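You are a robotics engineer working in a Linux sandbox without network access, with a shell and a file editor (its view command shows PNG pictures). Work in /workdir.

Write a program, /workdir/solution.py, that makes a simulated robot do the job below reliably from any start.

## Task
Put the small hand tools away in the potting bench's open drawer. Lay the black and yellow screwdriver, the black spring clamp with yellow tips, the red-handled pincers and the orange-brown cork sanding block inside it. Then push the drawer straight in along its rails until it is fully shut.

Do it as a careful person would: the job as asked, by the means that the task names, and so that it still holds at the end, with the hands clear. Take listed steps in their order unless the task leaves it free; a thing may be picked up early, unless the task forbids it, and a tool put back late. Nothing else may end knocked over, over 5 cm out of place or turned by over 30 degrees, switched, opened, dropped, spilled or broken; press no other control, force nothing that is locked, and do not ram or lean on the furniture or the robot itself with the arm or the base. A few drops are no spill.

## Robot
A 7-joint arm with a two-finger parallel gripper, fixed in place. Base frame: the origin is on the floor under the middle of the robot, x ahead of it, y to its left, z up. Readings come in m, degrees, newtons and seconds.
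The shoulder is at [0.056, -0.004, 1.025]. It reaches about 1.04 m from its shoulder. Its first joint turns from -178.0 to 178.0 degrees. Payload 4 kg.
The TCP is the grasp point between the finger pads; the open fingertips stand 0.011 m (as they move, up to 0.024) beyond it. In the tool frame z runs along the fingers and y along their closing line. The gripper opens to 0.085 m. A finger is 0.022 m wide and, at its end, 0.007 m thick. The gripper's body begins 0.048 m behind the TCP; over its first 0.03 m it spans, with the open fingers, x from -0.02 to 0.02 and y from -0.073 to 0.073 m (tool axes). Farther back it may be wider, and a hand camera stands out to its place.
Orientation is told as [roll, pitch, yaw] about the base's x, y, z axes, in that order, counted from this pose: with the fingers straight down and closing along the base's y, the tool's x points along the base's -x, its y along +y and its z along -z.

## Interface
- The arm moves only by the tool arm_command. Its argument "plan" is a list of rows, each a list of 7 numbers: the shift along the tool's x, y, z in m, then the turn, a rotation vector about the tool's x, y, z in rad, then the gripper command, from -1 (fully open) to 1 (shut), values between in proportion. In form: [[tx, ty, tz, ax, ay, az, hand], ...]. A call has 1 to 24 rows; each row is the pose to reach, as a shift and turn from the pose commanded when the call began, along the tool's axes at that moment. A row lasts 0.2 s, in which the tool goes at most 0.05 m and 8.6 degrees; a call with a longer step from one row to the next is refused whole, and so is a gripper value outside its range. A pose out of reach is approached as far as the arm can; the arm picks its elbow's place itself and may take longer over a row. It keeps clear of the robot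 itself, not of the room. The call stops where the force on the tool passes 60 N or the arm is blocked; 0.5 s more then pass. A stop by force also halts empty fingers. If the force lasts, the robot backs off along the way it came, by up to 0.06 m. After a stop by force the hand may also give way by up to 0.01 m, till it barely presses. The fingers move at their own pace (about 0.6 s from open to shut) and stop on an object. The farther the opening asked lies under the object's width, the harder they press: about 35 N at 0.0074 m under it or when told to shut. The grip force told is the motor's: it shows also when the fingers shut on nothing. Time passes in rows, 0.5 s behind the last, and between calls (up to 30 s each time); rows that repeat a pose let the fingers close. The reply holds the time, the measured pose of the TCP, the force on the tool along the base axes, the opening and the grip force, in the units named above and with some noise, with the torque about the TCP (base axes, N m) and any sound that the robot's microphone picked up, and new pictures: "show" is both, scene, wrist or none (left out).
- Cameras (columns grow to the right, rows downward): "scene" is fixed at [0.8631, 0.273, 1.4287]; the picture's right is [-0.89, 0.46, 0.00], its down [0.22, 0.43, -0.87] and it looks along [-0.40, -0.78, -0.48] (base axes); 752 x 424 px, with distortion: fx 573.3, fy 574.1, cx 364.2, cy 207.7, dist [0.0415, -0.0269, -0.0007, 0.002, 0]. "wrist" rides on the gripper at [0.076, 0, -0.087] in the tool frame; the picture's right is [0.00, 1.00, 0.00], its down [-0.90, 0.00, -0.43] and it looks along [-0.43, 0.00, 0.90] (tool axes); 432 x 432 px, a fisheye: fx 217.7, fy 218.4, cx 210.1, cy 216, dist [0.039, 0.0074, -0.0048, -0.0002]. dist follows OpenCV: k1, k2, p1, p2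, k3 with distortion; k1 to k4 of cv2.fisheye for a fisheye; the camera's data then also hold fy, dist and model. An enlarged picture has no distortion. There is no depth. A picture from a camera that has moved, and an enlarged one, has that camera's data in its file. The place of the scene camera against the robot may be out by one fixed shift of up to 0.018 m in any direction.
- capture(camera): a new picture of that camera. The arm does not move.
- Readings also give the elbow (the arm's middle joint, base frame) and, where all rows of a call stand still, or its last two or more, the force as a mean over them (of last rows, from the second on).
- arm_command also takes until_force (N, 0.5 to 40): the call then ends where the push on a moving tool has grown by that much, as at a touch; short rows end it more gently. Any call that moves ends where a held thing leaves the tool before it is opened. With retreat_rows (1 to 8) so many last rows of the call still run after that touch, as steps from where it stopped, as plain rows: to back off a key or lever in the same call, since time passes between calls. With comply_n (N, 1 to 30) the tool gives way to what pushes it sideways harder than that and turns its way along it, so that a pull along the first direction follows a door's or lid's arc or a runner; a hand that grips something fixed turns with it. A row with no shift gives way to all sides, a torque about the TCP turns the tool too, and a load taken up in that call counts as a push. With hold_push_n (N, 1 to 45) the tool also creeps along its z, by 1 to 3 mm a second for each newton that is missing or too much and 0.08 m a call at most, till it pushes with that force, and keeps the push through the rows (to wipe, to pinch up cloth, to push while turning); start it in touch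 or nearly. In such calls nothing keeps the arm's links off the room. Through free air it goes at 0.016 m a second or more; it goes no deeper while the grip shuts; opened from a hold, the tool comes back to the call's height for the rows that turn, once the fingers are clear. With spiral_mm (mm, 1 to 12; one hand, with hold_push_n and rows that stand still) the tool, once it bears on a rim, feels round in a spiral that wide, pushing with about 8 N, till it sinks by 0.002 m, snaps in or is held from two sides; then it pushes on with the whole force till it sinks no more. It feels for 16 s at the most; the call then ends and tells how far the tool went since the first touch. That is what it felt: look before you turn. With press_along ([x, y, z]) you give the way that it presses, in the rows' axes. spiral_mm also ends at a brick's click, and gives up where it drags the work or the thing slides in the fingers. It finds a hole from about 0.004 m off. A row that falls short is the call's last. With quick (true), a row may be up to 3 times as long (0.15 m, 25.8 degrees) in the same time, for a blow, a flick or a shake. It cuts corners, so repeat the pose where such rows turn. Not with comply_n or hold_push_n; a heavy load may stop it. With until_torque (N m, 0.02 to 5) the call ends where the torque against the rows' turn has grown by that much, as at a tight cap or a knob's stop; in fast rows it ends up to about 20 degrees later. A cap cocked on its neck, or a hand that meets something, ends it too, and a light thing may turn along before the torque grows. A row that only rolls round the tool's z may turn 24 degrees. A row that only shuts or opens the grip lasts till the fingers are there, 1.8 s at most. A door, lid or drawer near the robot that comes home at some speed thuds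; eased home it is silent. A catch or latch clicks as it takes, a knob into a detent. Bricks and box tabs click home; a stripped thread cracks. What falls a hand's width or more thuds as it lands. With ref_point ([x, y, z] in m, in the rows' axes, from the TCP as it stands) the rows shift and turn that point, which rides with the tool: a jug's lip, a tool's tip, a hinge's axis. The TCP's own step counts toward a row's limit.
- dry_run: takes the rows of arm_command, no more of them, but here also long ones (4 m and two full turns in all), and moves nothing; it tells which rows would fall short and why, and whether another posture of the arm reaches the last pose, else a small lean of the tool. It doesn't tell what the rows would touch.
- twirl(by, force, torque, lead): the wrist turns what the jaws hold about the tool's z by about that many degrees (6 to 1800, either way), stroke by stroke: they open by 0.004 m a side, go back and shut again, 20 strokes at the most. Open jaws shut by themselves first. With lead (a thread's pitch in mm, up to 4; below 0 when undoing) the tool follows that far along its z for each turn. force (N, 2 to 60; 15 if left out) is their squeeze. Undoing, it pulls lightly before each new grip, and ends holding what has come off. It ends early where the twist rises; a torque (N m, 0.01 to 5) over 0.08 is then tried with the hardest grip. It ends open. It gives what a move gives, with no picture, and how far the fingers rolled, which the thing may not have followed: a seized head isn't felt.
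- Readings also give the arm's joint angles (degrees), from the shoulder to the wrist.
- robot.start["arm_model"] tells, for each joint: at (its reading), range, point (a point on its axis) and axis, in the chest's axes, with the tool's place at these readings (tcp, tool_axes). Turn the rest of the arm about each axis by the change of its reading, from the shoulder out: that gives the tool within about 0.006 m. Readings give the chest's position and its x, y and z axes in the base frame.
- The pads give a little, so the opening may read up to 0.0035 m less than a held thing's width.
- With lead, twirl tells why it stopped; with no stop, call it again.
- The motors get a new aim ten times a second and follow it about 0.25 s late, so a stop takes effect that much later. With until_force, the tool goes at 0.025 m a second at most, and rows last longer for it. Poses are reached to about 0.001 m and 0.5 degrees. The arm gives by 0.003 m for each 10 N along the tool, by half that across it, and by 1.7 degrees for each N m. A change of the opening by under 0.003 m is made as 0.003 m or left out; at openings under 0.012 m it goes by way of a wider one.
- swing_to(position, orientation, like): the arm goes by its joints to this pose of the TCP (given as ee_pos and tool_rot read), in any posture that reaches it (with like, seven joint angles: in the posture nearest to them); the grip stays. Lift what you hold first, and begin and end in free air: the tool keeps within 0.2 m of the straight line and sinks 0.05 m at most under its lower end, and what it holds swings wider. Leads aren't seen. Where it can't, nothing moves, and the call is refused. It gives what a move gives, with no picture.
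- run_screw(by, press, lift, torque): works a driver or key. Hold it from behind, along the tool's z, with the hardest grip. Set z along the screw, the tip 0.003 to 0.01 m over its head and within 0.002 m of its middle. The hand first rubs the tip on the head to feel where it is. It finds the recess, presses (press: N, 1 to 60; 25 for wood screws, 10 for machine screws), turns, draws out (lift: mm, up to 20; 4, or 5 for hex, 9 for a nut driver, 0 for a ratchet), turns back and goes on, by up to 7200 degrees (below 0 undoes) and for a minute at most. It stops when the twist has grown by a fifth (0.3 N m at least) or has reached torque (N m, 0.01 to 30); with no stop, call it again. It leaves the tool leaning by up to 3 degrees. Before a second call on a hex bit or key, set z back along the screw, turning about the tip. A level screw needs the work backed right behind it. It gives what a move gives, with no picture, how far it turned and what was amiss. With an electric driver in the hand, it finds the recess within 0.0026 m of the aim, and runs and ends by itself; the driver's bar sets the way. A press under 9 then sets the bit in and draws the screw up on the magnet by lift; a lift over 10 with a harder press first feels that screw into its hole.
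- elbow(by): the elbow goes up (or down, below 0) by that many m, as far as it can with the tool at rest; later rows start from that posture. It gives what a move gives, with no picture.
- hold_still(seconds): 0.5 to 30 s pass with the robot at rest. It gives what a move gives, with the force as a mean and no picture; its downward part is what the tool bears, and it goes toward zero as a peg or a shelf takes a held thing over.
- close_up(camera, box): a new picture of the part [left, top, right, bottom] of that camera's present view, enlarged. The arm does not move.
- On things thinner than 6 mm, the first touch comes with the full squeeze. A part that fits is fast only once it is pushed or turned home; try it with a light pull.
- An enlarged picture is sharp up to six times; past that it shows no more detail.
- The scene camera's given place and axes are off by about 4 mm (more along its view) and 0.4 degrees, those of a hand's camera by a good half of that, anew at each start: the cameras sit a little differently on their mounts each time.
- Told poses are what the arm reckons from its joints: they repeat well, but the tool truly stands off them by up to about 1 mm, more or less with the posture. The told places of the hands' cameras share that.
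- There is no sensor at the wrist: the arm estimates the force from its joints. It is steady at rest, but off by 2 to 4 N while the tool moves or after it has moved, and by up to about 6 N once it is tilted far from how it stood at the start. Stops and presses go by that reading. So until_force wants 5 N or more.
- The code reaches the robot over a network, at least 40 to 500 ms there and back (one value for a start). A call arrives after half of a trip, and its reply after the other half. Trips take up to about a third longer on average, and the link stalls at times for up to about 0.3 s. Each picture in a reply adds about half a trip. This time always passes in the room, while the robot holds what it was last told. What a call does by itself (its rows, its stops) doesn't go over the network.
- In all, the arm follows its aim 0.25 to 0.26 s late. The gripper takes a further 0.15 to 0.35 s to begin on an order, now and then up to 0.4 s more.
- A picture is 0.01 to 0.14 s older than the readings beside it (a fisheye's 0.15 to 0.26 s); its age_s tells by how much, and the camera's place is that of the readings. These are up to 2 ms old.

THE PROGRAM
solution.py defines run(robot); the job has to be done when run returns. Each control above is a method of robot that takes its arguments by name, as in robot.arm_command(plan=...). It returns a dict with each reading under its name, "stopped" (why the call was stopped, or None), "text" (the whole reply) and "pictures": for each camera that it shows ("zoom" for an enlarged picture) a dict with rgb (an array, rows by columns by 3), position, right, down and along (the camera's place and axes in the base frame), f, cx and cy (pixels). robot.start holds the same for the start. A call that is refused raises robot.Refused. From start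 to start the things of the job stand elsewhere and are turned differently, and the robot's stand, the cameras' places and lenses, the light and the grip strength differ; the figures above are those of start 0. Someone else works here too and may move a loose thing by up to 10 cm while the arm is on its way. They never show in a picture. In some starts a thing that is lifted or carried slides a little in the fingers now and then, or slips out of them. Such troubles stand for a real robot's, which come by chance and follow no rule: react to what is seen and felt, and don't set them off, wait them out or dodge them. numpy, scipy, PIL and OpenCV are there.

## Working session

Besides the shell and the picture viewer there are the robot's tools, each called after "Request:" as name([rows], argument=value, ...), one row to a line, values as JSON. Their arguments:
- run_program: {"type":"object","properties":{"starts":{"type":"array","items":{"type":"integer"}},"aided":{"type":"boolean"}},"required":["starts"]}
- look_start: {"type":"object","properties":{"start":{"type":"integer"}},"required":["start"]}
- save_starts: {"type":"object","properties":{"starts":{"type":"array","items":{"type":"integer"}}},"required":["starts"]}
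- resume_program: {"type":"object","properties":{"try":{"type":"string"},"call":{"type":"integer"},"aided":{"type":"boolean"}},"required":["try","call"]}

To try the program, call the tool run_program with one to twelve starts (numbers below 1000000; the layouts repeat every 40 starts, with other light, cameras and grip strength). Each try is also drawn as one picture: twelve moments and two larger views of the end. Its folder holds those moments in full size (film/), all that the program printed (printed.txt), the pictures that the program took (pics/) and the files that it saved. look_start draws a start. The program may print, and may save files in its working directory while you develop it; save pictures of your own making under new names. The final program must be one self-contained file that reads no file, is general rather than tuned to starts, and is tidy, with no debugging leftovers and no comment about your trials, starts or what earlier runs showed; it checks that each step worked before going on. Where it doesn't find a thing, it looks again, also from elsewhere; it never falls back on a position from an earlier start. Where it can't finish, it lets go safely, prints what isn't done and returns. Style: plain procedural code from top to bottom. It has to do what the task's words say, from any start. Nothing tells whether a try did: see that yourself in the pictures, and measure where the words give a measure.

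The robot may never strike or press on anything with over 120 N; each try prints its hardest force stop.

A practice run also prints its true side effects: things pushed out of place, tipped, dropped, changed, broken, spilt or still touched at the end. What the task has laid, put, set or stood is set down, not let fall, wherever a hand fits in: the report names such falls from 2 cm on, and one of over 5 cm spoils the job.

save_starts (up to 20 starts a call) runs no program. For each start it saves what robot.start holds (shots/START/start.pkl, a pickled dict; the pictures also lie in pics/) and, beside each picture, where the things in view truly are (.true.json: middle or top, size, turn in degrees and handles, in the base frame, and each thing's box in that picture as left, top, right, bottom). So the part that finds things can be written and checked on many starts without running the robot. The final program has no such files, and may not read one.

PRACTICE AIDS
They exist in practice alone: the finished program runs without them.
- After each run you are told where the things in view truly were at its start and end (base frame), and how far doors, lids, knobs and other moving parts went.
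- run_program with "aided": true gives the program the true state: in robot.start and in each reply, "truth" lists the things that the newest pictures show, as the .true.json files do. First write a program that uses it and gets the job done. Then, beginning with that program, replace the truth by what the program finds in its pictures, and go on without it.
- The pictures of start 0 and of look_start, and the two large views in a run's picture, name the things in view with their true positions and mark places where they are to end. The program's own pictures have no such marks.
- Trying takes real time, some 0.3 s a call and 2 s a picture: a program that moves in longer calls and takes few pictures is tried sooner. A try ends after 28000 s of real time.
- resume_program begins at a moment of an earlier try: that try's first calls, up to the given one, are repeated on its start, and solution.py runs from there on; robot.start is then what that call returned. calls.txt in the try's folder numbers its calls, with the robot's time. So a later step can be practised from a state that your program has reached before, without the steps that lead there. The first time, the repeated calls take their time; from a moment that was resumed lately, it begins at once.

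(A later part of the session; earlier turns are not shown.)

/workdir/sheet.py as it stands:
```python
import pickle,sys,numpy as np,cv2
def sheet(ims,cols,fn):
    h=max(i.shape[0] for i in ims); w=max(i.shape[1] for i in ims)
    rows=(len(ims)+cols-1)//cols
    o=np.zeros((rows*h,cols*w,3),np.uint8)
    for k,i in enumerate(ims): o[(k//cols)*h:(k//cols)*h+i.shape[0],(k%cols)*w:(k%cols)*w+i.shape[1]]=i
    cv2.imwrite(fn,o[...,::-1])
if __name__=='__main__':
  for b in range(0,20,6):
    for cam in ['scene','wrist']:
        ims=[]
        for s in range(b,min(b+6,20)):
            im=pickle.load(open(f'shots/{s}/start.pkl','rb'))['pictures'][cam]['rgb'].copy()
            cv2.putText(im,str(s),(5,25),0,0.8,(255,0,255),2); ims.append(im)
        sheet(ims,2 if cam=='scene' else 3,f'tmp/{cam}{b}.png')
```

View /workdir/tmp/scene0.png

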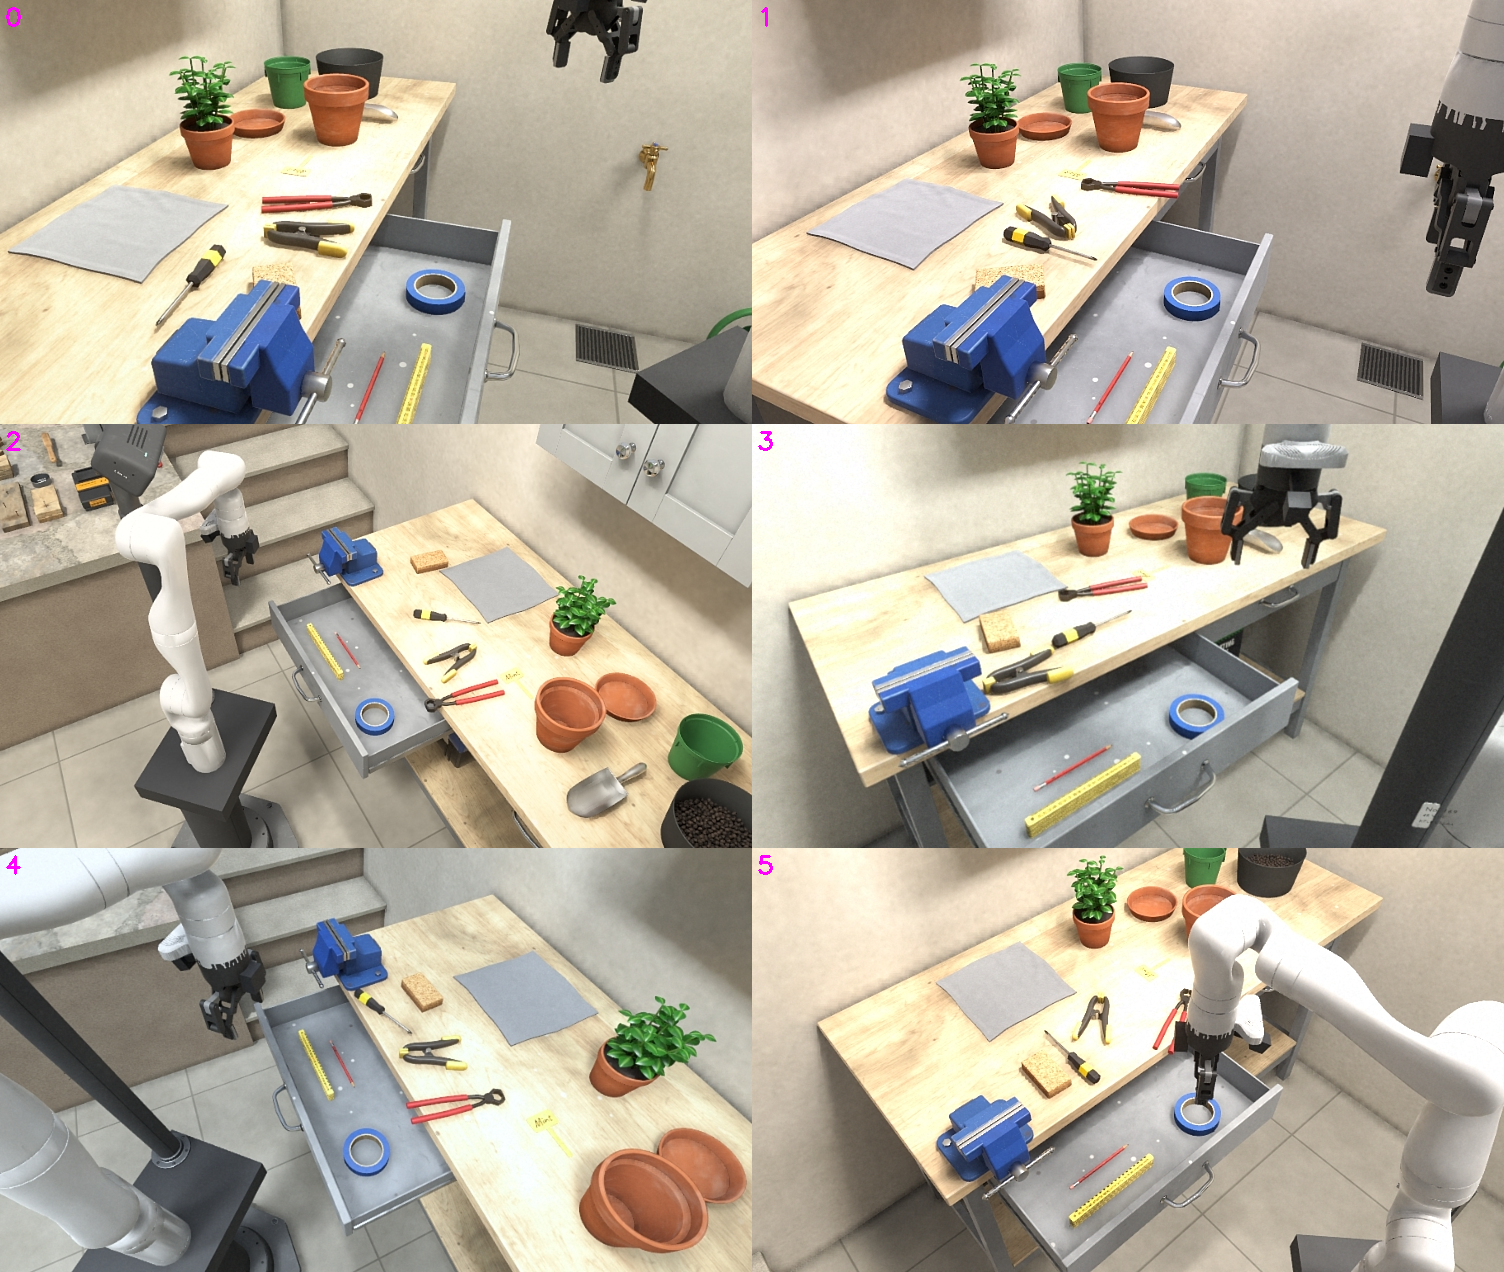

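View /workdir/tmp/scene6.png

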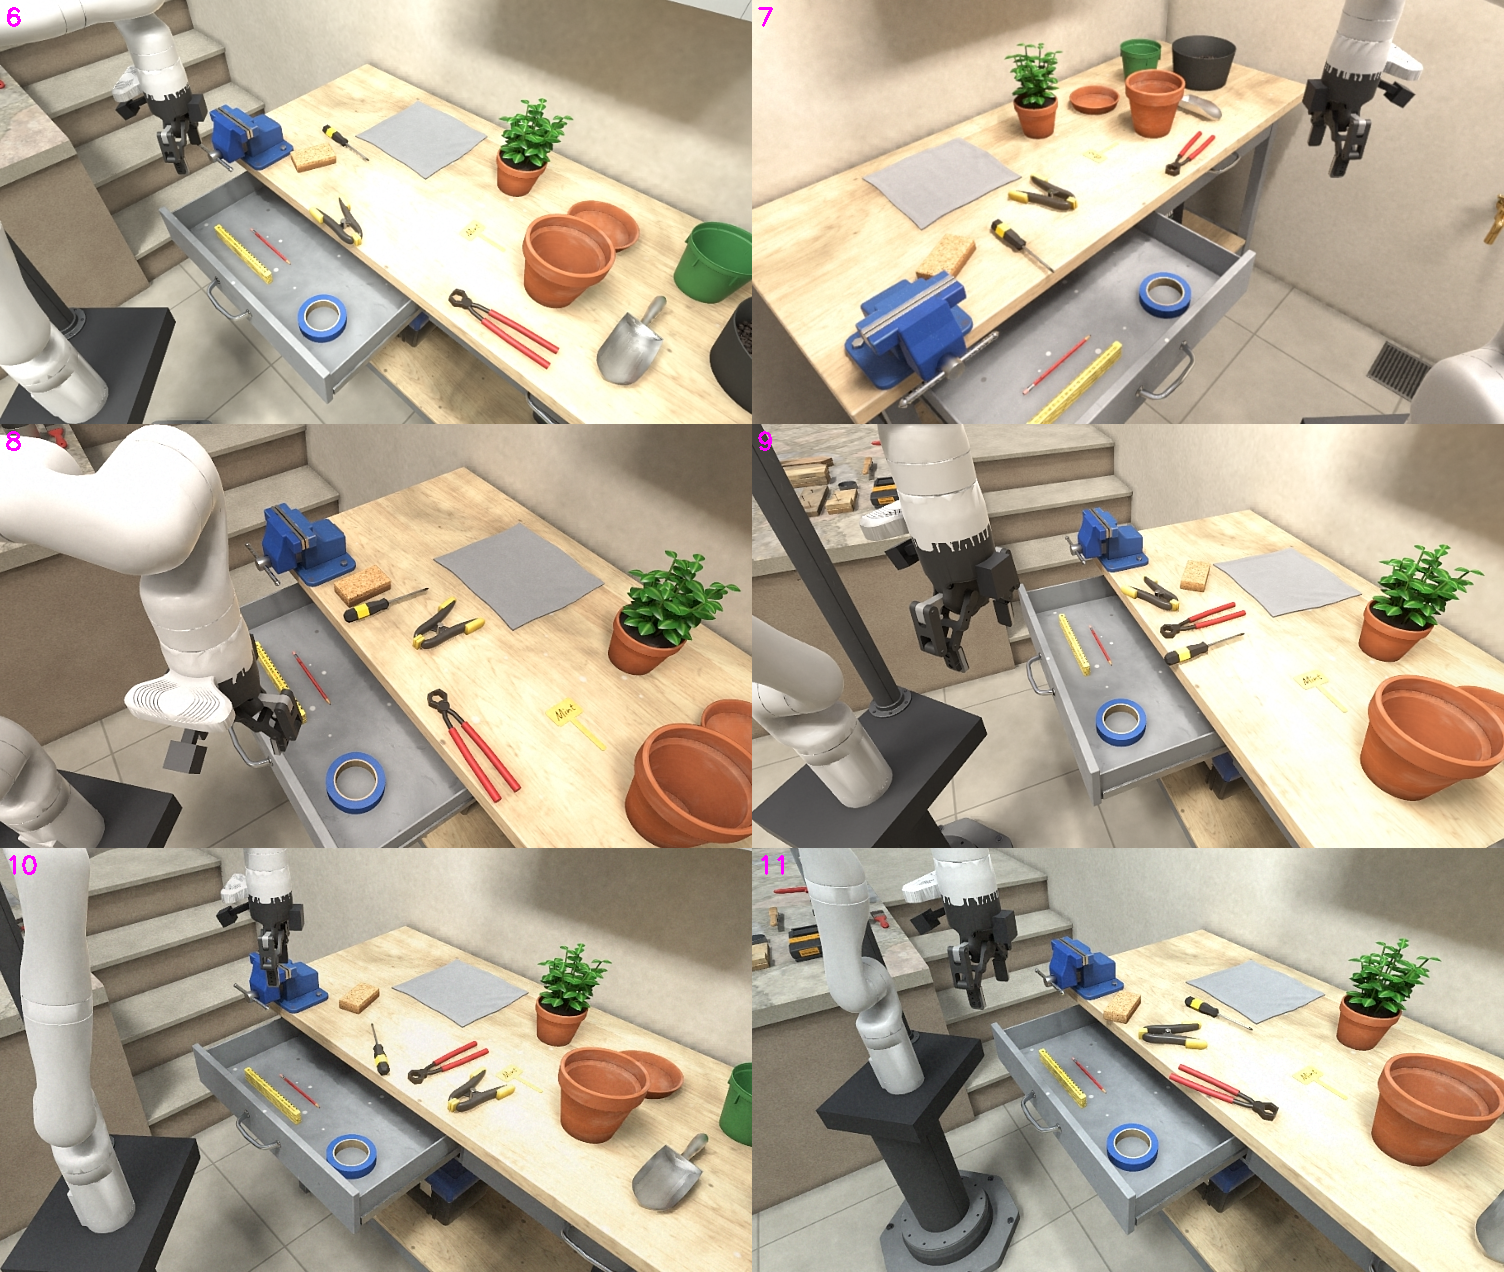

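View /workdir/tmp/scene12.png

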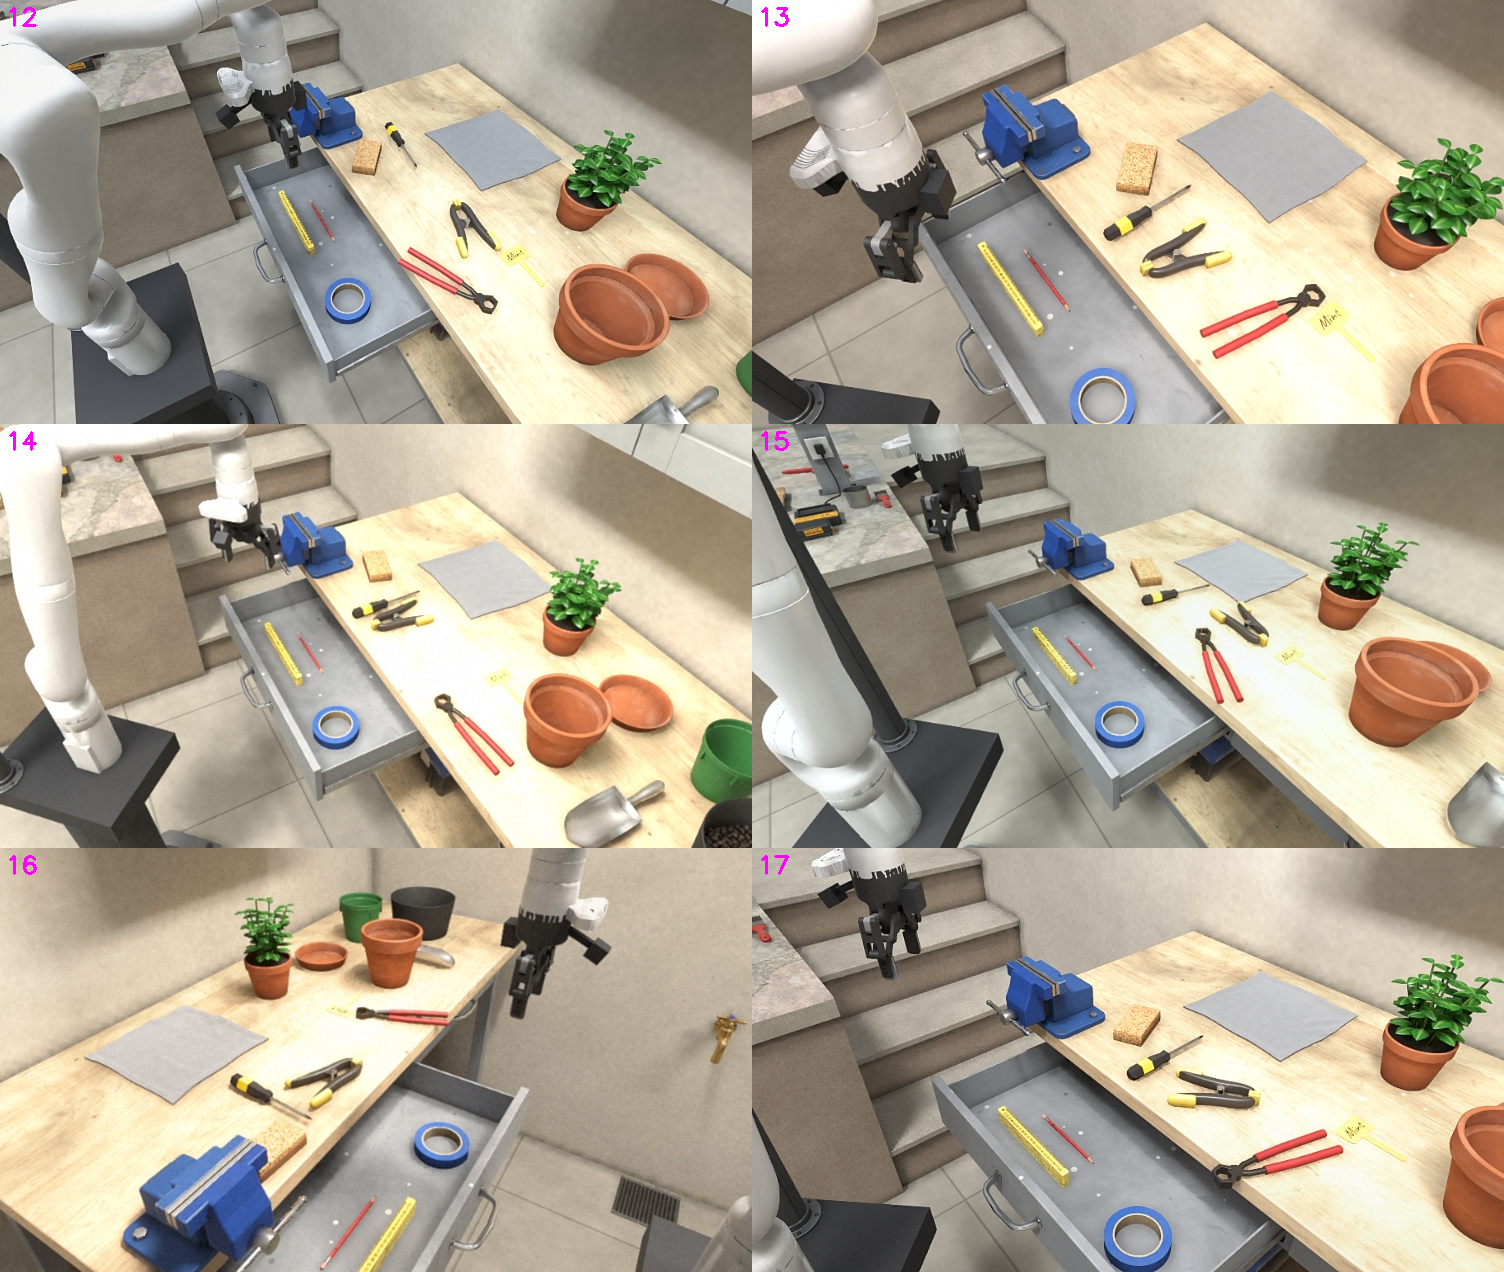

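View /workdir/tmp/wrist0.png

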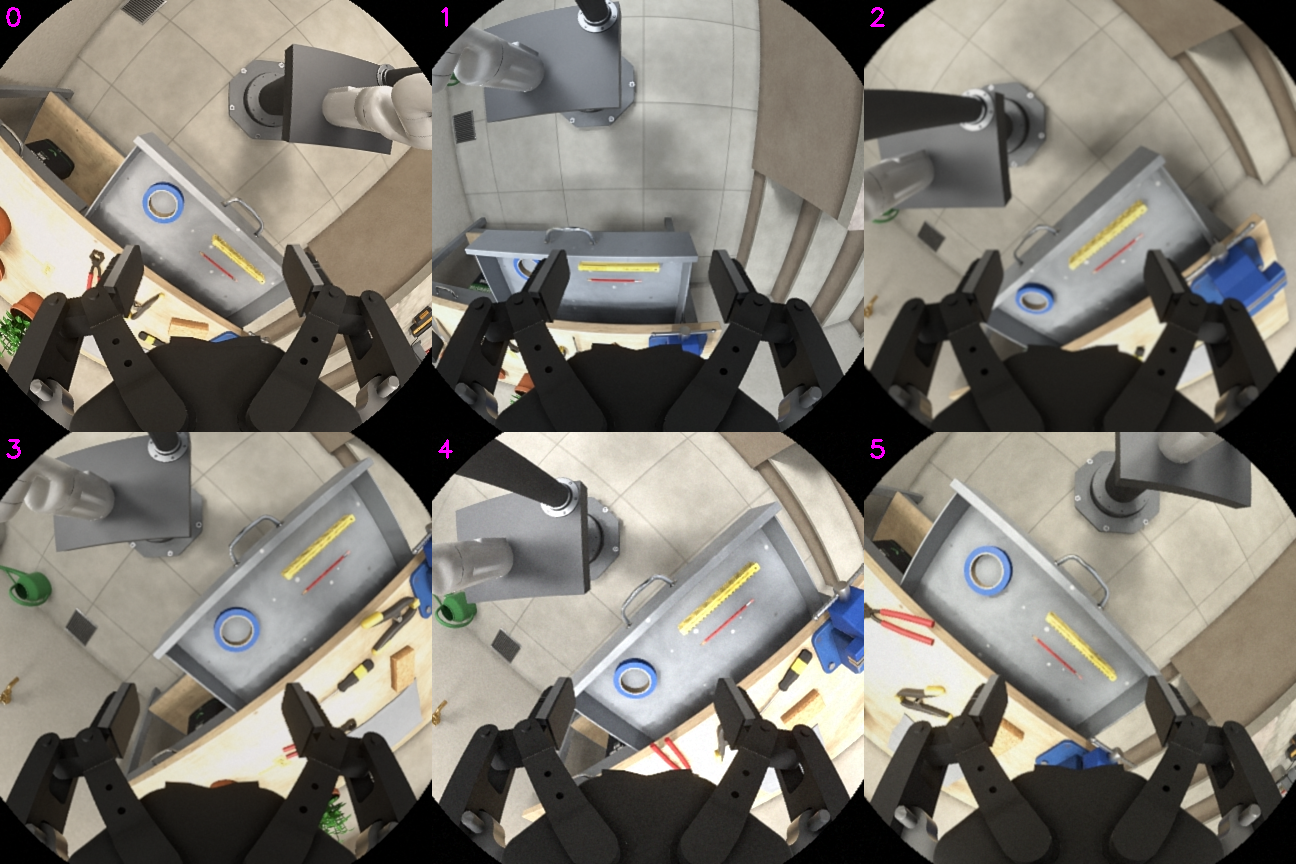

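```bash
cd /workdir; cat > dev.py <<'E'
import pickle,json,numpy as np,cv2
from sheet import sheet
def truth(s):
    t={}
    for c in ['scene','wrist']:
        for x in json.load(open(f'shots/{s}/pics/000_{c}.true.json'))['things']: t.setdefault(x['name'],x)
    return t
def start(s): return pickle.load(open(f'shots/{s}/start.pkl','rb'))
def frame(t):
    i=t['left potting bench drawer inside']; a=np.radians(i['yaw'])
    return np.array(i['top'][:2]),a
def R2(a): return np.array([[np.cos(a),-np.sin(a)],[np.sin(a),np.cos(a)]])
def tob(fr,p): return (np.array(p)[...,:2]-fr[0])@R2(fr[1])
def project(p,P):
    d=np.asarray(P,float)-np.asarray(p['position'])
    x=d@np.asarray(p['right']);y=d@np.asarray(p['down']);z=d@np.asarray(p['along'])
    k=p.get('dist')
    if p.get('model')=='fisheye':
        r=np.hypot(x,y)+1e-12;th=np.arctan2(r,z);t2=th*th
        s=th*(1+t2*(k[0]+t2*(k[1]+t2*(k[2]+t2*k[3]))))/r;x=x*s;y=y*s
    else:
        z=np.maximum(z,1e-3);x=x/z;y=y/z
        if k is not None:
            r2=np.minimum(x*x+y*y,2);s=1+r2*(k[0]+r2*(k[1]+r2*k[4]))
            x,y=x*s+2*k[2]*x*y+k[3]*(r2+2*x*x),y*s+k[2]*(r2+2*y*y)+2*k[3]*x*y
    return np.stack([p['cx']+p['f']*x,p['cy']+p.get('fy',p['f'])*y],-1)
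def ortho(p,fr,z,u0,u1,v0,v1,res):
    u,v=np.meshgrid(np.arange(u0,u1,res),np.arange(v1,v0,-res))
    xy=np.stack([u,v],-1)@R2(fr[1]).T+fr[0]
    m=project(p,np.dstack([xy,np.full(u.shape,z)])).astype(np.float32)
    return cv2.remap(p['rgb'],m[...,0],m[...,1],cv2.INTER_CUBIC)
def grid(im,u0,u1,v0,v1,res,step=0.05):
    im=im.copy();o=im.copy()
    for u in np.arange(np.ceil(u0/step)*step,u1,step):
        x=int(round((u-u0)/res));cv2.line(o,(x,0),(x,9999),(0,255,255),1);cv2.putText(im,f'{u*100:.0f}',(x+2,12),0,0.4,(255,0,255),1)
    for v in np.arange(np.ceil(v0/step)*step,v1,step):
        y=int(round((v1-v)/res));cv2.line(o,(0,y),(9999,y),(0,255,255),1);cv2.putText(im,f'{v*100:.0f}',(2,y-2),0,0.4,(255,0,255),1)
    return cv2.addWeighted(im,0.7,o,0.3,0)
def loadpic(fn):
    p=json.load(open(fn.replace('.png','.json')));p['rgb']=cv2.imread(fn)[...,::-1].copy()
    for k in ['position','right','down','along']: p[k]=np.array(p[k])
    return p
E
python3 - <<'E'
from dev import *
np.set_printoptions(precision=3,suppress=True)
oth={}
for s in range(28):
    t=truth(s);fr=frame(t);d=start(s)
    print(s,round(np.degrees(fr[1])),'sh',tob(fr,[0.056,0]),'tcp',tob(fr,d['ee_pos']),*[f"{tob(fr,t[n]['centre'])} {(t[n]['yaw']-np.degrees(fr[1])+180)%360-180:.0f}" if n in t else None for n in ['cross-head screwdriver','spring clamp','pincers','sanding block']])
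    for n,x in t.items():
        if 'centre' in x and n not in ['cross-head screwdriver','spring clamp','pincers','sanding block','pincers handle']: oth.setdefault(n,[]).append(np.r_[tob(fr,x['centre']),x['centre'][2],x.get('now',0)])
for n,v in oth.items(): print(n,np.mean(v,0),np.ptp(v,axis=0),len(v))
ims=[]
for s,z in [(4,0.88),(5,0.88),(4,0.727),(5,0.83)]:
    a=(-0.55,0.75,-0.35,0.55,0.0017)
    ims.append(grid(ortho(start(s)['pictures']['scene'],frame(truth(s)),z,*a),*a,0.1))
sheet(ims,2,'tmp/a.png')
E
```

```text
0 -135 sh [ 0.04  -0.622] tcp [ 0.18  -0.299] [-0.126  0.219] -175 [0.037 0.103] 99 [0.187 0.138] -67 [-0.109  0.086] 30
1 -90 sh [ 0.079 -0.656] tcp [-0.186 -0.444] [0.015 0.12 ] -93 [0.125 0.155] -122 [0.294 0.086] 106 [-0.113  0.118] 124
2 -45 sh [ 0.069 -0.572] tcp [-0.198 -0.312] [0.058 0.198] 49 [0.177 0.128] 96 [0.317 0.078] -101 [-0.181  0.29 ] -101
3 -45 sh [ 0.168 -0.573] tcp [ 0.137 -0.236] [0.069 0.107] 0 [-0.125  0.036] 175 [0.181 0.231] 162 [-0.098  0.211] 75
4 -45 sh [ 0.168 -0.573] tcp [-0.013 -0.264] [-0.096  0.062] 19 [0.088 0.1  ] -113 [0.204 0.091] 77 [-0.115  0.187] 3
5 -135 sh [ 0.089 -0.622] tcp [ 0.003 -0.219] [-0.022  0.138] 90 [0.088 0.207] 41 [0.247 0.063] 28 [-0.098  0.127] -92
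6 -45 sh [-0.032 -0.572] tcp [-0.09  -0.186] [-0.122  0.25 ] -5 [0.094 0.059] -13 [0.497 0.064] -175 [-0.139  0.146] -113
7 -135 sh [ 0.089 -0.622] tcp [ 0.273 -0.314] [-0.035  0.099] -94 [0.133 0.195] -78 [0.479 0.061] -170 [-0.156  0.176] 27
8 -135 sh [-0.011 -0.572] tcp [ 0.207 -0.28 ] [-0.07   0.127] 83 [0.069 0.182] -84 [0.267 0.052] 174 [-0.141  0.108] 90
9 -45 sh [ 0.119 -0.622] tcp [ 0.27  -0.337] [0.164 0.092] 93 [-0.061  0.098] 19 [0.081 0.135] -86 [-0.089  0.215] -39
10 -45 sh [-0.032 -0.572] tcp [ 0.035 -0.164] [0.054 0.074] 146 [0.337 0.116] -92 [0.204 0.156] -97 [-0.141  0.187] -73
11 -45 sh [-0.331 -0.472] tcp [ 0.04  -0.303] [0.05  0.241] 10 [0.069 0.075] -124 [0.255 0.051] 19 [-0.114  0.063] 124
12 -90 sh [ 0.079 -0.556] tcp [ 0.018 -0.156] [-0.117  0.21 ] -8 [0.201 0.17 ] 166 [0.298 0.069] 25 [-0.115  0.098] -39
13 -45 sh [ 0.069 -0.572] tcp [ 0.001 -0.237] [-0.021  0.138] 90 [0.107 0.116] -99 [0.252 0.156] 79 [-0.115  0.181] 133
14 -135 sh [-0.01  -0.622] tcp [-0.015 -0.204] [-0.021  0.138] 90 [0.065 0.134] -90 [0.413 0.086] -176 [-0.17  0.19] 163
15 -45 sh [ 0.119 -0.573] tcp [-0.096 -0.28 ] [0.005 0.189] 77 [0.199 0.252] -13 [0.242 0.081] 151 [-0.125  0.185] -22
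16 -90 sh [ 0.079 -0.606] tcp [ 0.184 -0.214] [-0.037  0.155] -94 [0.079 0.116] -17 [0.359 0.095] 115 [-0.139  0.069] -4
17 -45 sh [-0.031 -0.573] tcp [-0.266 -0.238] [-0.021  0.138] 90 [0.101 0.142] 34 [0.279 0.078] -108 [-0.136  0.162] 115
18 -90 sh [ 0.079 -0.606] tcp [ 0.331 -0.277] [0.019 0.176] -89 [0.182 0.225] 152 [0.255 0.077] 137 [-0.16   0.225] 142
19 0 sh [-0.165 -0.562] tcp [-0.231 -0.186] [-0.113  0.248] 176 [0.073 0.062] 149 [0.33  0.087] 138 [-0.147  0.131] -36
20 -45 sh [-0.032 -0.572] tcp [ 0.044 -0.166] [0.008 0.11 ] 78 [0.168 0.106] 137 [0.355 0.093] -68 [-0.097  0.071] 77
21 -45 sh [-0.032 -0.572] tcp [ 0.034 -0.135] [-0.025  0.18 ] -81 [0.073 0.128] -114 [0.339 0.085] -119 [-0.127  0.218] -14
22 -45 sh [-0.032 -0.572] tcp [-0.154 -0.245] [0.006 0.181] -63 [0.131 0.192] -85 [0.332 0.088] -104 [-0.159  0.189] 156
23 -45 sh [-0.032 -0.572] tcp [ 0.07  -0.263] [-0.092  0.246] 2 [0.08  0.211] -58 [0.22  0.149] -93 [0.04  0.078] 1
24 -90 sh [-0.171 -0.556] tcp [-0.047 -0.257] [-0.082  0.239] 10 [0.195 0.16 ] 177 [0.376 0.088] 106 [-0.104  0.124] -118
25 -90 sh [ 0.029 -0.556] tcp [ 0.136 -0.252] [-0.053  0.183] -113 [0.069 0.084] -117 [0.246 0.108] -36 [-0.165  0.122] 90
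26 -90 sh [ 0.079 -0.606] tcp [-0.085 -0.323] [-0.005  0.036] -179 [-0.02   0.171] -123 [0.313 0.073] -100 [-0.165  0.226] -175
27 -90 sh [ 0.129 -0.606] tcp [ 0.354 -0.361] [-0.135  0.232] 158 [0.128 0.085] 81 [0.235 0.087] 70 [-0.067  0.088] -64
left potting bench drawer [-0.    -0.097  0.759  0.3  ] [0.001 0.001 0.    0.   ] 28
vice screw bar [-0.291 -0.054  0.926  0.   ] [0.001 0.001 0.    0.   ] 16
vice jaw [-0.291  0.021  0.95   0.   ] [0.001 0.001 0.    0.   ] 15
folding rule [-0.12  -0.128  0.744  0.   ] [0.001 0.001 0.    0.   ] 13
masking tape [ 0.17  -0.108  0.739  0.   ] [0.    0.001 0.    0.   ] 8
pencil [-0.1   -0.058  0.731  0.   ] [0. 0. 0. 0.] 6
```

View /workdir/tmp/a.png

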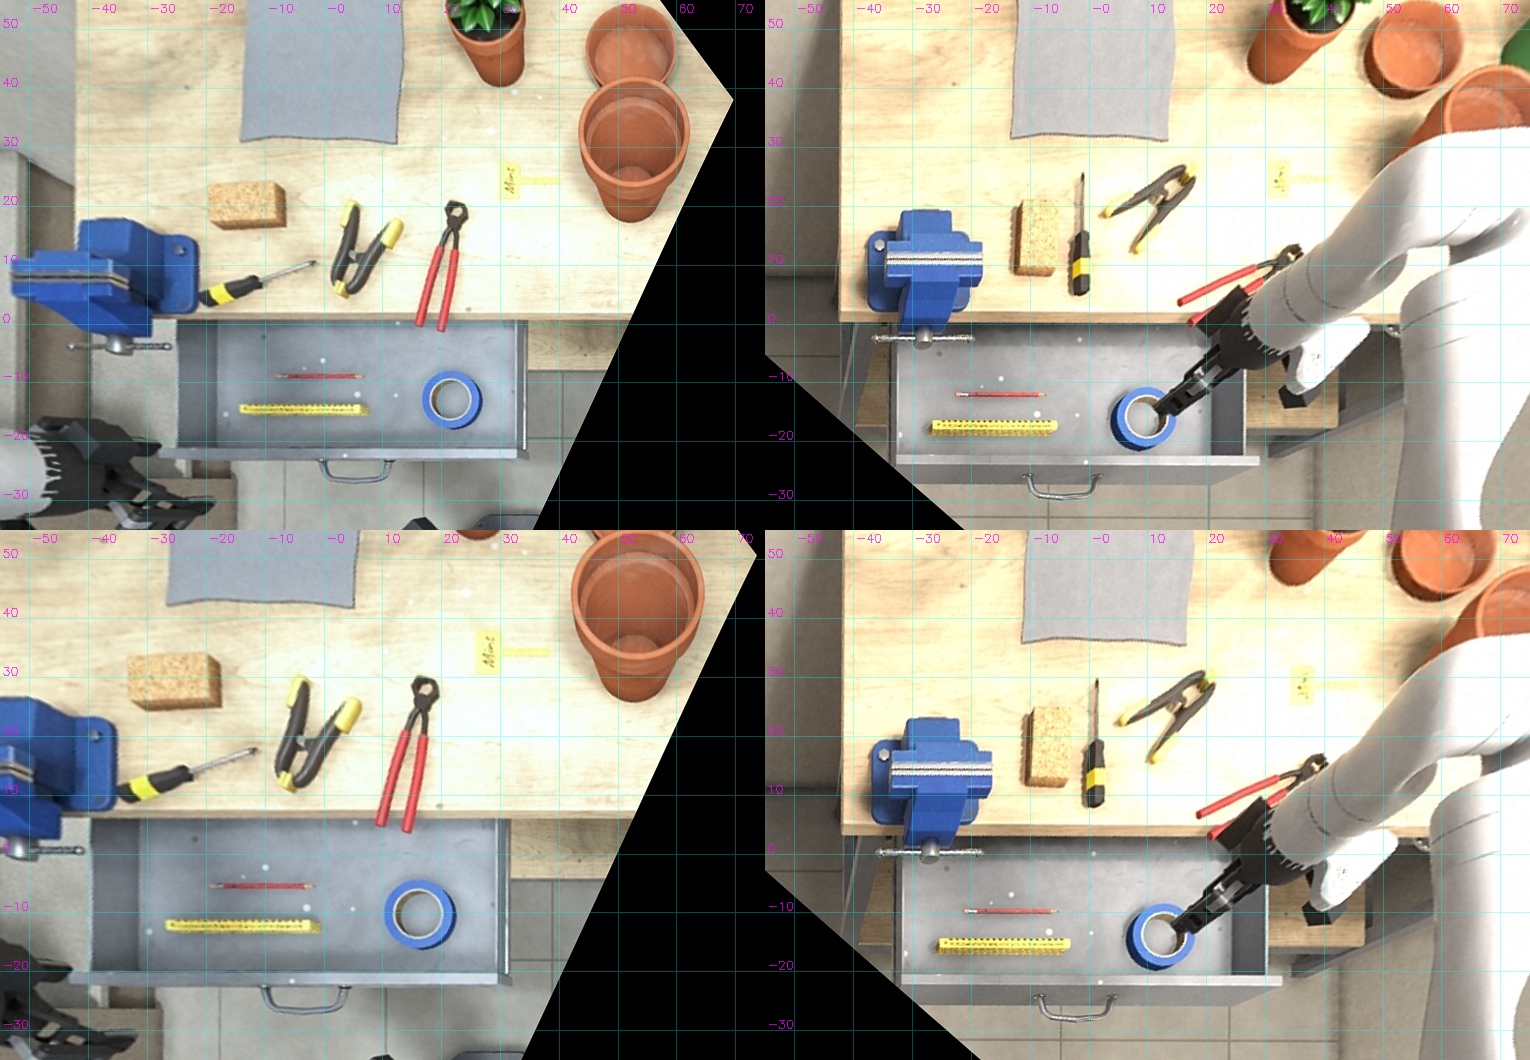

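```bash
cd /workdir; cat > solution.py <<'E'
import numpy as np, pickle
from scipy.spatial.transform import Rotation as Rot
R0=np.diag([-1.,1,-1])
def pose(r): return np.array(r['ee_pos']),Rot.from_euler('xyz',r['tool_rot'],degrees=True).as_matrix()@R0
def down(a): return Rot.from_euler('z',a+np.pi).as_matrix()@R0
def wrap(a): return (a+np.pi)%(2*np.pi)-np.pi
def az(p): return np.arctan2(p[1],p[0]-0.056)
def project(p,P):
    d=np.asarray(P,float)-p['position']
    x=d@p['right'];y=d@p['down'];z=d@p['along'];k=p.get('dist')
    if p.get('model')=='fisheye':
        r=np.hypot(x,y)+1e-12;th=np.arctan2(r,z);t2=th*th
        s=th*(1+t2*(k[0]+t2*(k[1]+t2*(k[2]+t2*k[3]))))/r;x=x*s;y=y*s
    else: x=x/z;y=y/z
    return np.array([p['cx']+p['f']*x,p['cy']+p['f']*y])
def run(robot):
    S={'r':robot.start};log=[]
    def keep(n,r):
        log.append((n,r));return r
    def go(p,a,g=-1):
        p0,R=pose(S['r']);p=np.array(p);a0=np.arctan2(R[1,0],R[0,0])
        j=np.radians(S['r']['joint angles'][6])
        a0=az(p0)+j+wrap(a0-az(p0)-j);a1=az(p)+wrap(a-az(p))
        n=int(max(np.linalg.norm(p-p0)/0.04,abs(a1-a0)/0.13,1))+1
        way=[(p0+(p-p0)*t,down(a0+(a1-a0)*t)) for t in np.linspace(0,1,n+1)[1:]]+[(p,down(a1))]*2
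        for i in range(0,len(way),24):
            r=robot.arm_command(plan=[[*(R.T@(q-p0)),*Rot.from_matrix(R.T@Q).as_rotvec(),g] for q,Q in way[i:i+24]])
            p0,R=way[min(i+23,len(way)-1)]
        S['r']=r;print(np.round(p,4),r['ee_pos'],r['tool_rot'],r['joint angles'],r['stopped'],r['ft_force'],r['gripper_width'],r['clock'])
    def zoom(n,cam,pic,P,h):
        c=project(pic,P);H,W=pic['rgb'].shape[:2]
        c=np.clip(c,[h,h],[W-h,H-h])
        r=keep(n,robot.close_up(camera=cam,box=[int(c[0]-h),int(c[1]-h),int(c[0]+h),int(c[1]+h)]))
        return r
    T={t['name']:t for t in robot.start['truth']} if isinstance(robot.start['truth'],list) else print(robot.start['truth'])
    i=T['left potting bench drawer inside'];o=np.array(i['top']);A=np.radians(i['yaw'])
    B=lambda u,v,z:np.array([o[0]+u*np.cos(A)-v*np.sin(A),o[1]+u*np.sin(A)+v*np.cos(A),z])
    sc=robot.start['pictures']['scene']
    P=B(0.1,0.1,1.1);d=P-sc['position'];va=np.arctan2(d[1],d[0])
    go(P,va+np.pi/2);r=zoom('side','scene',sc,P+[0,0,0.08],100);print(r['text'],{k:(v if k!='rgb' else v.shape) for k,v in r['pictures']['zoom'].items()},r.keys())
    for g in [-1,-0.2,0.3,1]:
        go(P,va,g);zoom(f'front{g}','scene',sc,P+[0,0,0.08],100);keep(f'w{g}',robot.capture(camera='wrist'))
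    for u,v,z in [(0,-0.15,1.1),(-0.15,-0.2,1.0),(0.2,-0.2,1.0),(0,-0.33,0.95),(0.1,0.1,1.15)]:
        go(B(u,v,z),A+np.pi/2);keep('dr',robot.capture(camera='wrist'))
        r=keep('drz',robot.close_up(camera='wrist',box=[40,0,380,280]))
        print({k:(v if k!='rgb' else v.shape) for k,v in r['pictures']['zoom'].items()})
    for n in ['cross-head screwdriver','spring clamp','pincers','sanding block']:
        c=np.array(T[n]['centre'])
        go([c[0],c[1],1.06],A+np.pi/2);w=keep(n,robot.capture(camera='wrist'))['pictures']['wrist']
        zoom(n+'z','wrist',w,c,105)
        zoom(n+'s','scene',sc,c,65)
    print(S['r']['text'])
    pickle.dump(log,open('log.pkl','wb'))
E
```

```text
(no output)
```

Request:
run_program(starts=[3], aided=true)

```text
start 3: the program ran to its end; ended at 32 s after 45 calls; force stops 0; side effects: none; picture: runs/003_start3/film.png
truly, at the start (base frame, m): cross-head screwdriver middle [0.466, 0.551, 0.893], turned -45.0 degrees; left potting bench drawer inside top [0.342, 0.524, 0.727], turned -45.0 degrees; spring clamp middle [0.279, 0.638, 0.892], turned 130.0 degrees; pincers middle [0.633, 0.559, 0.887], turned 117.0 degrees; sanding block middle [0.422, 0.742, 0.895], turned 30.0 degrees; left potting bench drawer middle [0.273, 0.455, 0.759], slid to 0.3 (shut 0.0, open 0.385); masking tape middle [0.385, 0.327, 0.739], turned -45.0 degrees
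truly, at the end (base frame, m): cross-head screwdriver middle [0.466, 0.551, 0.893], turned -45.0 degrees; left potting bench drawer inside top [0.342, 0.524, 0.727], turned -45.0 degrees; spring clamp middle [0.279, 0.638, 0.892], turned 130.0 degrees; pincers middle [0.633, 0.559, 0.887], turned 117.0 degrees; sanding block middle [0.422, 0.742, 0.895], turned 30.0 degrees; left potting bench drawer middle [0.273, 0.455, 0.759], slid to 0.3 (shut 0.0, open 0.385); vice jaw middle [0.15, 0.744, 0.95], slid to 0.0 (shut 0.0, open 0.08); pincers handle middle [0.649, 0.561, 0.887], turned to 0.0 degrees (shut 0.0, open 35.0); vice screw bar middle [0.098, 0.691, 0.926], turned to 0.0 degrees (shut 0.0, open 200.0); pencil middle [0.23, 0.554, 0.731], turned -45.0 degrees; folding rule middle [0.166, 0.518, 0.744], turned -45.0 degrees; masking tape middle [0.385, 0.327, 0.739], turned -45.0 degrees; plant label middle [0.757, 0.445, 0.881], turned 45.0 degrees; rag middle [0.651, 0.833, 0.883], its own corners [[0.457, 0.835, 0.883], [0.642, 0.646, 0.884], [0.835, 0.829, 0.883], [0.651, 1.018, 0.884]], 100% lying open
truly, parts that move: left potting bench drawer slides from 0 (shut) to 385 (open) mm: 300 at the start, 300 to 300 on the way, 300 at the end; pincers handle turns from 0 (shut) to 35 (open) degrees: 0 at the start, 0 to 0 on the way, 0 at the end; vice jaw slides from 0 (shut) to 80 (open) mm: 0 at the start, 0 to 0 on the way, 0 at the end; vice screw bar turns from 0 (shut) to 200 (open) degrees: 0 at the start, 0 to 0 on the way, 0 at the end
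-0.7053, -0.004 ]), 'down': array([-0.6346, -0.6403,  0.4328]), 'along': array([-0.3079, -0.3042, -0.9014]), 'f': 100.7, 'cx': 215.8, 'cy': 215.8, 'age_s': 0.171, 'rgb': (432, 432, 3)}
[0.342  0.2412 1.    ] [0.3411, 0.2407, 1.0021] [0.3, 0.4, -134.9] [51.2, 10.8, 12.8, 103.1, -2.4, 66.0, 7.3] None [0.7, 0.1, -1.5] 0.0847 18.6
{'position': array([0.3938, 0.294 , 1.0905]), 'right': array([ 0.7089, -0.7053,  0.0045]), 'down': array([-0.6402, -0.6407,  0.4239]), 'along': array([-0.2961, -0.3033, -0.9057]), 'f': 100.7, 'cx': 215.8, 'cy': 215.8, 'age_s': 0.192, 'rgb': (432, 432, 3)}
[0.1087 0.2907 0.95  ] [0.109, 0.2907, 0.9504] [-0.1, -0.1, -134.9] [74.7, 5.7, -5.7, 120.1, 0.5, 54.3, -35.7] None [-0.1, 0.8, -0.2] 0.0847 21.5
{'position': array([0.163 , 0.344 , 1.0381]), 'right': array([ 0.7087, -0.7055, -0.0036]), 'down': array([-0.6352, -0.6403,  0.4318]), 'along': array([-0.3069, -0.3038, -0.902 ]), 'f': 100.7, 'cx': 215.8, 'cy': 215.8, 'age_s': 0.189, 'rgb': (432, 432, 3)}
[0.4834 0.524  1.15  ] [0.4286, 0.4881, 1.119] [-0.1, 0.3, -135.2] [53.4, 51.4, 5.8, 11.8, -5.1, 116.6, -7.3] None [0.5, 1.0, -1.3] 0.0847 25.5
{'position': array([0.4821, 0.5406, 1.2073]), 'right': array([ 0.7057, -0.7085, -0.0021]), 'down': array([-0.6406, -0.6395,  0.4249]), 'along': array([-0.3024, -0.2986, -0.9052]), 'f': 100.7, 'cx': 215.8, 'cy': 215.8, 'age_s': 0.194, 'rgb': (432, 432, 3)}
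[0.466 0.551 1.06 ] [0.4323, 0.4939, 1.112] [-0.1, 0.3, -135.2] [53.3, 53.5, 5.8, 8.6, -5.3, 117.6, -7.6] None [-1.0, 2.4, -0.8] 0.0847 26.8
[0.279 0.638 1.06 ] [0.3781, 0.5444, 1.0924] [0.2, 0.1, -135.2] [59.9, 57.1, 5.8, 4.5, -5.3, 118.4, -14.5] None [0.9, -0.2, -0.4] 0.0847 28.6
[0.633 0.559 1.06 ] [0.3801, 0.5443, 1.092] [0.1, 0.2, -135.2] [59.7, 57.2, 5.8, 4.4, -5.4, 118.3, -14.4] None [0.5, 0.0, 0.5] 0.0847 30.1
[0.422 0.742 1.06 ] [0.38, 0.5443, 1.0922] [0.1, 0.2, -135.2] [59.7, 57.1, 5.8, 4.5, -5.4, 118.3, -14.4] None [0.5, 0.1, 0.3] 0.0847 31.5
clock: 31.5
ee_pos: [0.38, 0.5443, 1.0922]
tool_rot: [0.1, 0.2, -135.2]
ft_force: [0.5, 0.1, 0.3]
moment: [-0.02, 0.01, 0.06]
gripper_width: 0.0847
grasp_force: 0.0
joint angles: [59.7, 57.1, 5.8, 4.5, -5.4, 118.3, -14.4]
elbow: [0.243, 0.303, 1.2529]
out of reach, approached as far as the arm can: row 1 (row 1: joint 6 at its end (1 is at the shoulder); short by 0.033 m and 0.0 degrees)
joints allow a turn about the tool's z of: [160.0, -190.0]
chest position: [-0.0, 0.0001, 1.0248]
chest axes: [[1.0, 0.0, 0.0], [0.0, 1.0, 0.0], [0.0, 0.0, 1.0]]
```

```bash
cd /workdir; ls runs/003_start3 runs/003_start3/*/ | head -30; head -c 2500 runs/003_start3/printed.txt; python3 - <<'E'
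from dev import *
import glob
L=pickle.load(open(glob.glob('runs/003_start3/**/log.pkl',recursive=True)[0],'rb'))
print([(n,list(r['pictures'].values())[0]['rgb'].shape) for n,r in L])
P=[list(r['pictures'].values())[0] for n,r in L]
sheet([P[i]['rgb'] for i in [0,1,3,7,2,4,6,8]],4,'tmp/a.png')
sheet([P[i]['rgb'] for i in [9,11,13,15,10,17,22,23]],4,'tmp/b.png')
E
```

```text
runs/003_start3:
calls.txt
film
film.png
log.pkl
pics
printed.txt
solution.py

runs/003_start3/film/:
00_0s.png
01_6s.png
02_6s.png
03_13s.png
04_13s.png
05_19s.png
06_19s.png
07_26s.png
08_26s.png
09_31s.png
10_31s.png
11_32s.png

runs/003_start3/pics/:
000_scene.json
000_scene.png
000_wrist.json
000_wrist.png
002_zoom.json
002_zoom.png
[0.4834 0.524  1.1   ] [0.4506, 0.4825, 1.1083] [0.2, 0.0, -68.6] [51.4, 54.5, 7.2, 6.9, -6.5, 118.4, 61.1] None [0.0, 0.8, 0.0] 0.0851 3.0
2.12 times; it has an f, cx and cy of its own {'position': array([-0.3651,  0.3888,  1.457 ]), 'right': array([ 0.1357, -0.9907,  0.    ]), 'down': array([-0.5557, -0.0761, -0.8279]), 'along': array([ 0.8202,  0.1124, -0.5609]), 'f': 1030.3, 'cx': 399.8, 'cy': 436.8, 'age_s': 0.024, 'rgb': (421, 752, 3)} dict_keys(['stopped', 'text', '2.12 times; it has an f, cx and cy of its own', 'truth', 'pictures'])
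[0.4834 0.524  1.1   ] [0.4516, 0.4845, 1.1067] [0.2, 0.3, -77.4] [51.3, 54.9, 7.4, 6.4, -7.0, 118.4, 52.1] None [0.3, 0.3, 0.3] 0.0851 4.3
[0.4834 0.524  1.1   ] [0.4524, 0.4854, 1.1056] [0.2, 0.4, -80.7] [51.3, 55.2, 7.4, 6.1, -7.1, 118.4, 48.8] None [1.4, -0.2, -0.4] 0.0513 6.1
[0.4834 0.524  1.1   ] [0.4528, 0.4857, 1.1053] [0.2, 0.4, -83.5] [51.2, 55.3, 7.5, 6.0, -7.2, 118.4, 46.1] None [1.6, 0.0, -0.8] 0.03 7.8
[0.4834 0.524  1.1   ] [0.4536, 0.4865, 1.1042] [0.6, 0.4, -86.4] [51.6, 54.5, 7.8, 8.0, -6.9, 116.9, 43.4] None [1.3, 0.8, -1.1] 0.0 9.7
[0.2359 0.4179 1.1   ] [0.2356, 0.4175, 1.1002] [-0.1, -0.1, -134.9] [70.7, 19.2, 5.8, 73.1, -2.0, 87.8, -20.1] None [0.6, 0.5, -0.8] 0.0847 12.9
{'position': array([0.2896, 0.4707, 1.1879]), 'right': array([ 0.7093, -0.7049, -0.0029]), 'down': array([-0.635 , -0.6408,  0.4315]), 'along': array([-0.306 , -0.3042, -0.9021]), 'f': 100.7, 'cx': 215.8, 'cy': 215.8, 'age_s': 0.18, 'rgb': (432, 432, 3)}
[0.0945 0.4886 1.    ] [0.0949, 0.4884, 0.9997] [-0.2, -0.2, -134.9] [87.6, 26.6, 3.2, 80.3, -1.8, 73.1, -39.2] None [0.7, 0.3, -0.8] 0.0847 15.3
{'position': array([0.1487, 0.5414, 1.0873]), 'right': array([ 0.7089, -0.7053, -0.004 ]), 'down': array([-0.6346, -0.6403,  0.4328]), 'along': array([-0.3079, -0.3042, -0.9014]), 'f': 100.7, 'cx': 215.8, 'cy': 215.8, 'age_s': 0.171, 'rgb': (432, 432, 3)}
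[0.342  0.2412 1.    ] [0.3411, 0.2407, 1.0021] [0.3, 0.4, -134.9] [51.2, 10.8, 12.8, 103.1, -2.4, 66.0, 7.3] None [0.7, 0.1, -1.5] 0.0847 18.6
{'position': array([0.3938, 0.294 , 1.0905]), 'right': array([ 0.7089, -0.7053,  0.0045]), 'down': array([-0.6402, -0.6407,  0.4239]), 'along': array([-0.2961, -0.3033, -0.9057]), 'f': 100.7, 'cx': 215.8, 'cy': 215.8, 'age_s': 0.192, 'rgb': (432, 432, 3)}
[0.1087 0.2907 0.95  ] [0.109, 0.2907, 0.9504] [-0.1, -0.1, -134.9] [74.7, 5.7, -5.7, 120.1, 0.5, 54.3, -35.7] None [-0.1, 0.8, -0.2] 0.0847 21.5
{'position': array([0.163 , 0.344 , 1.0381]),[('side', (421, 752, 3)), ('front-1', (421, 752, 3)), ('w-1', (432, 432, 3)), ('front-0.2', (421, 752, 3)), ('w-0.2', (432, 432, 3)), ('front0.3', (421, 752, 3)), ('w0.3', (432, 432, 3)), ('front1', (421, 752, 3)), ('w1', (432, 432, 3)), ('dr', (432, 432, 3)), ('drz', (432, 432, 3)), ('dr', (432, 432, 3)), ('drz', (432, 432, 3)), ('dr', (432, 432, 3)), ('drz', (432, 432, 3)), ('dr', (432, 432, 3)), ('drz', (432, 432, 3)), ('dr', (432, 432, 3)), ('drz', (432, 432, 3)), ('cross-head screwdriver', (432, 432, 3)), ('cross-head screwdriverz', (432, 432, 3)), ('cross-head screwdrivers', (421, 752, 3)), ('spring clamp', (432, 432, 3)), ('spring clampz', (432, 432, 3)), ('spring clamps', (421, 752, 3)), ('pincers', (432, 432, 3)), ('pincersz', (432, 432, 3)), ('pincerss', (421, 752, 3)), ('sanding block', (432, 432, 3)), ('sanding blockz', (432, 432, 3)), ('sanding blocks', (421, 752, 3))]
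```

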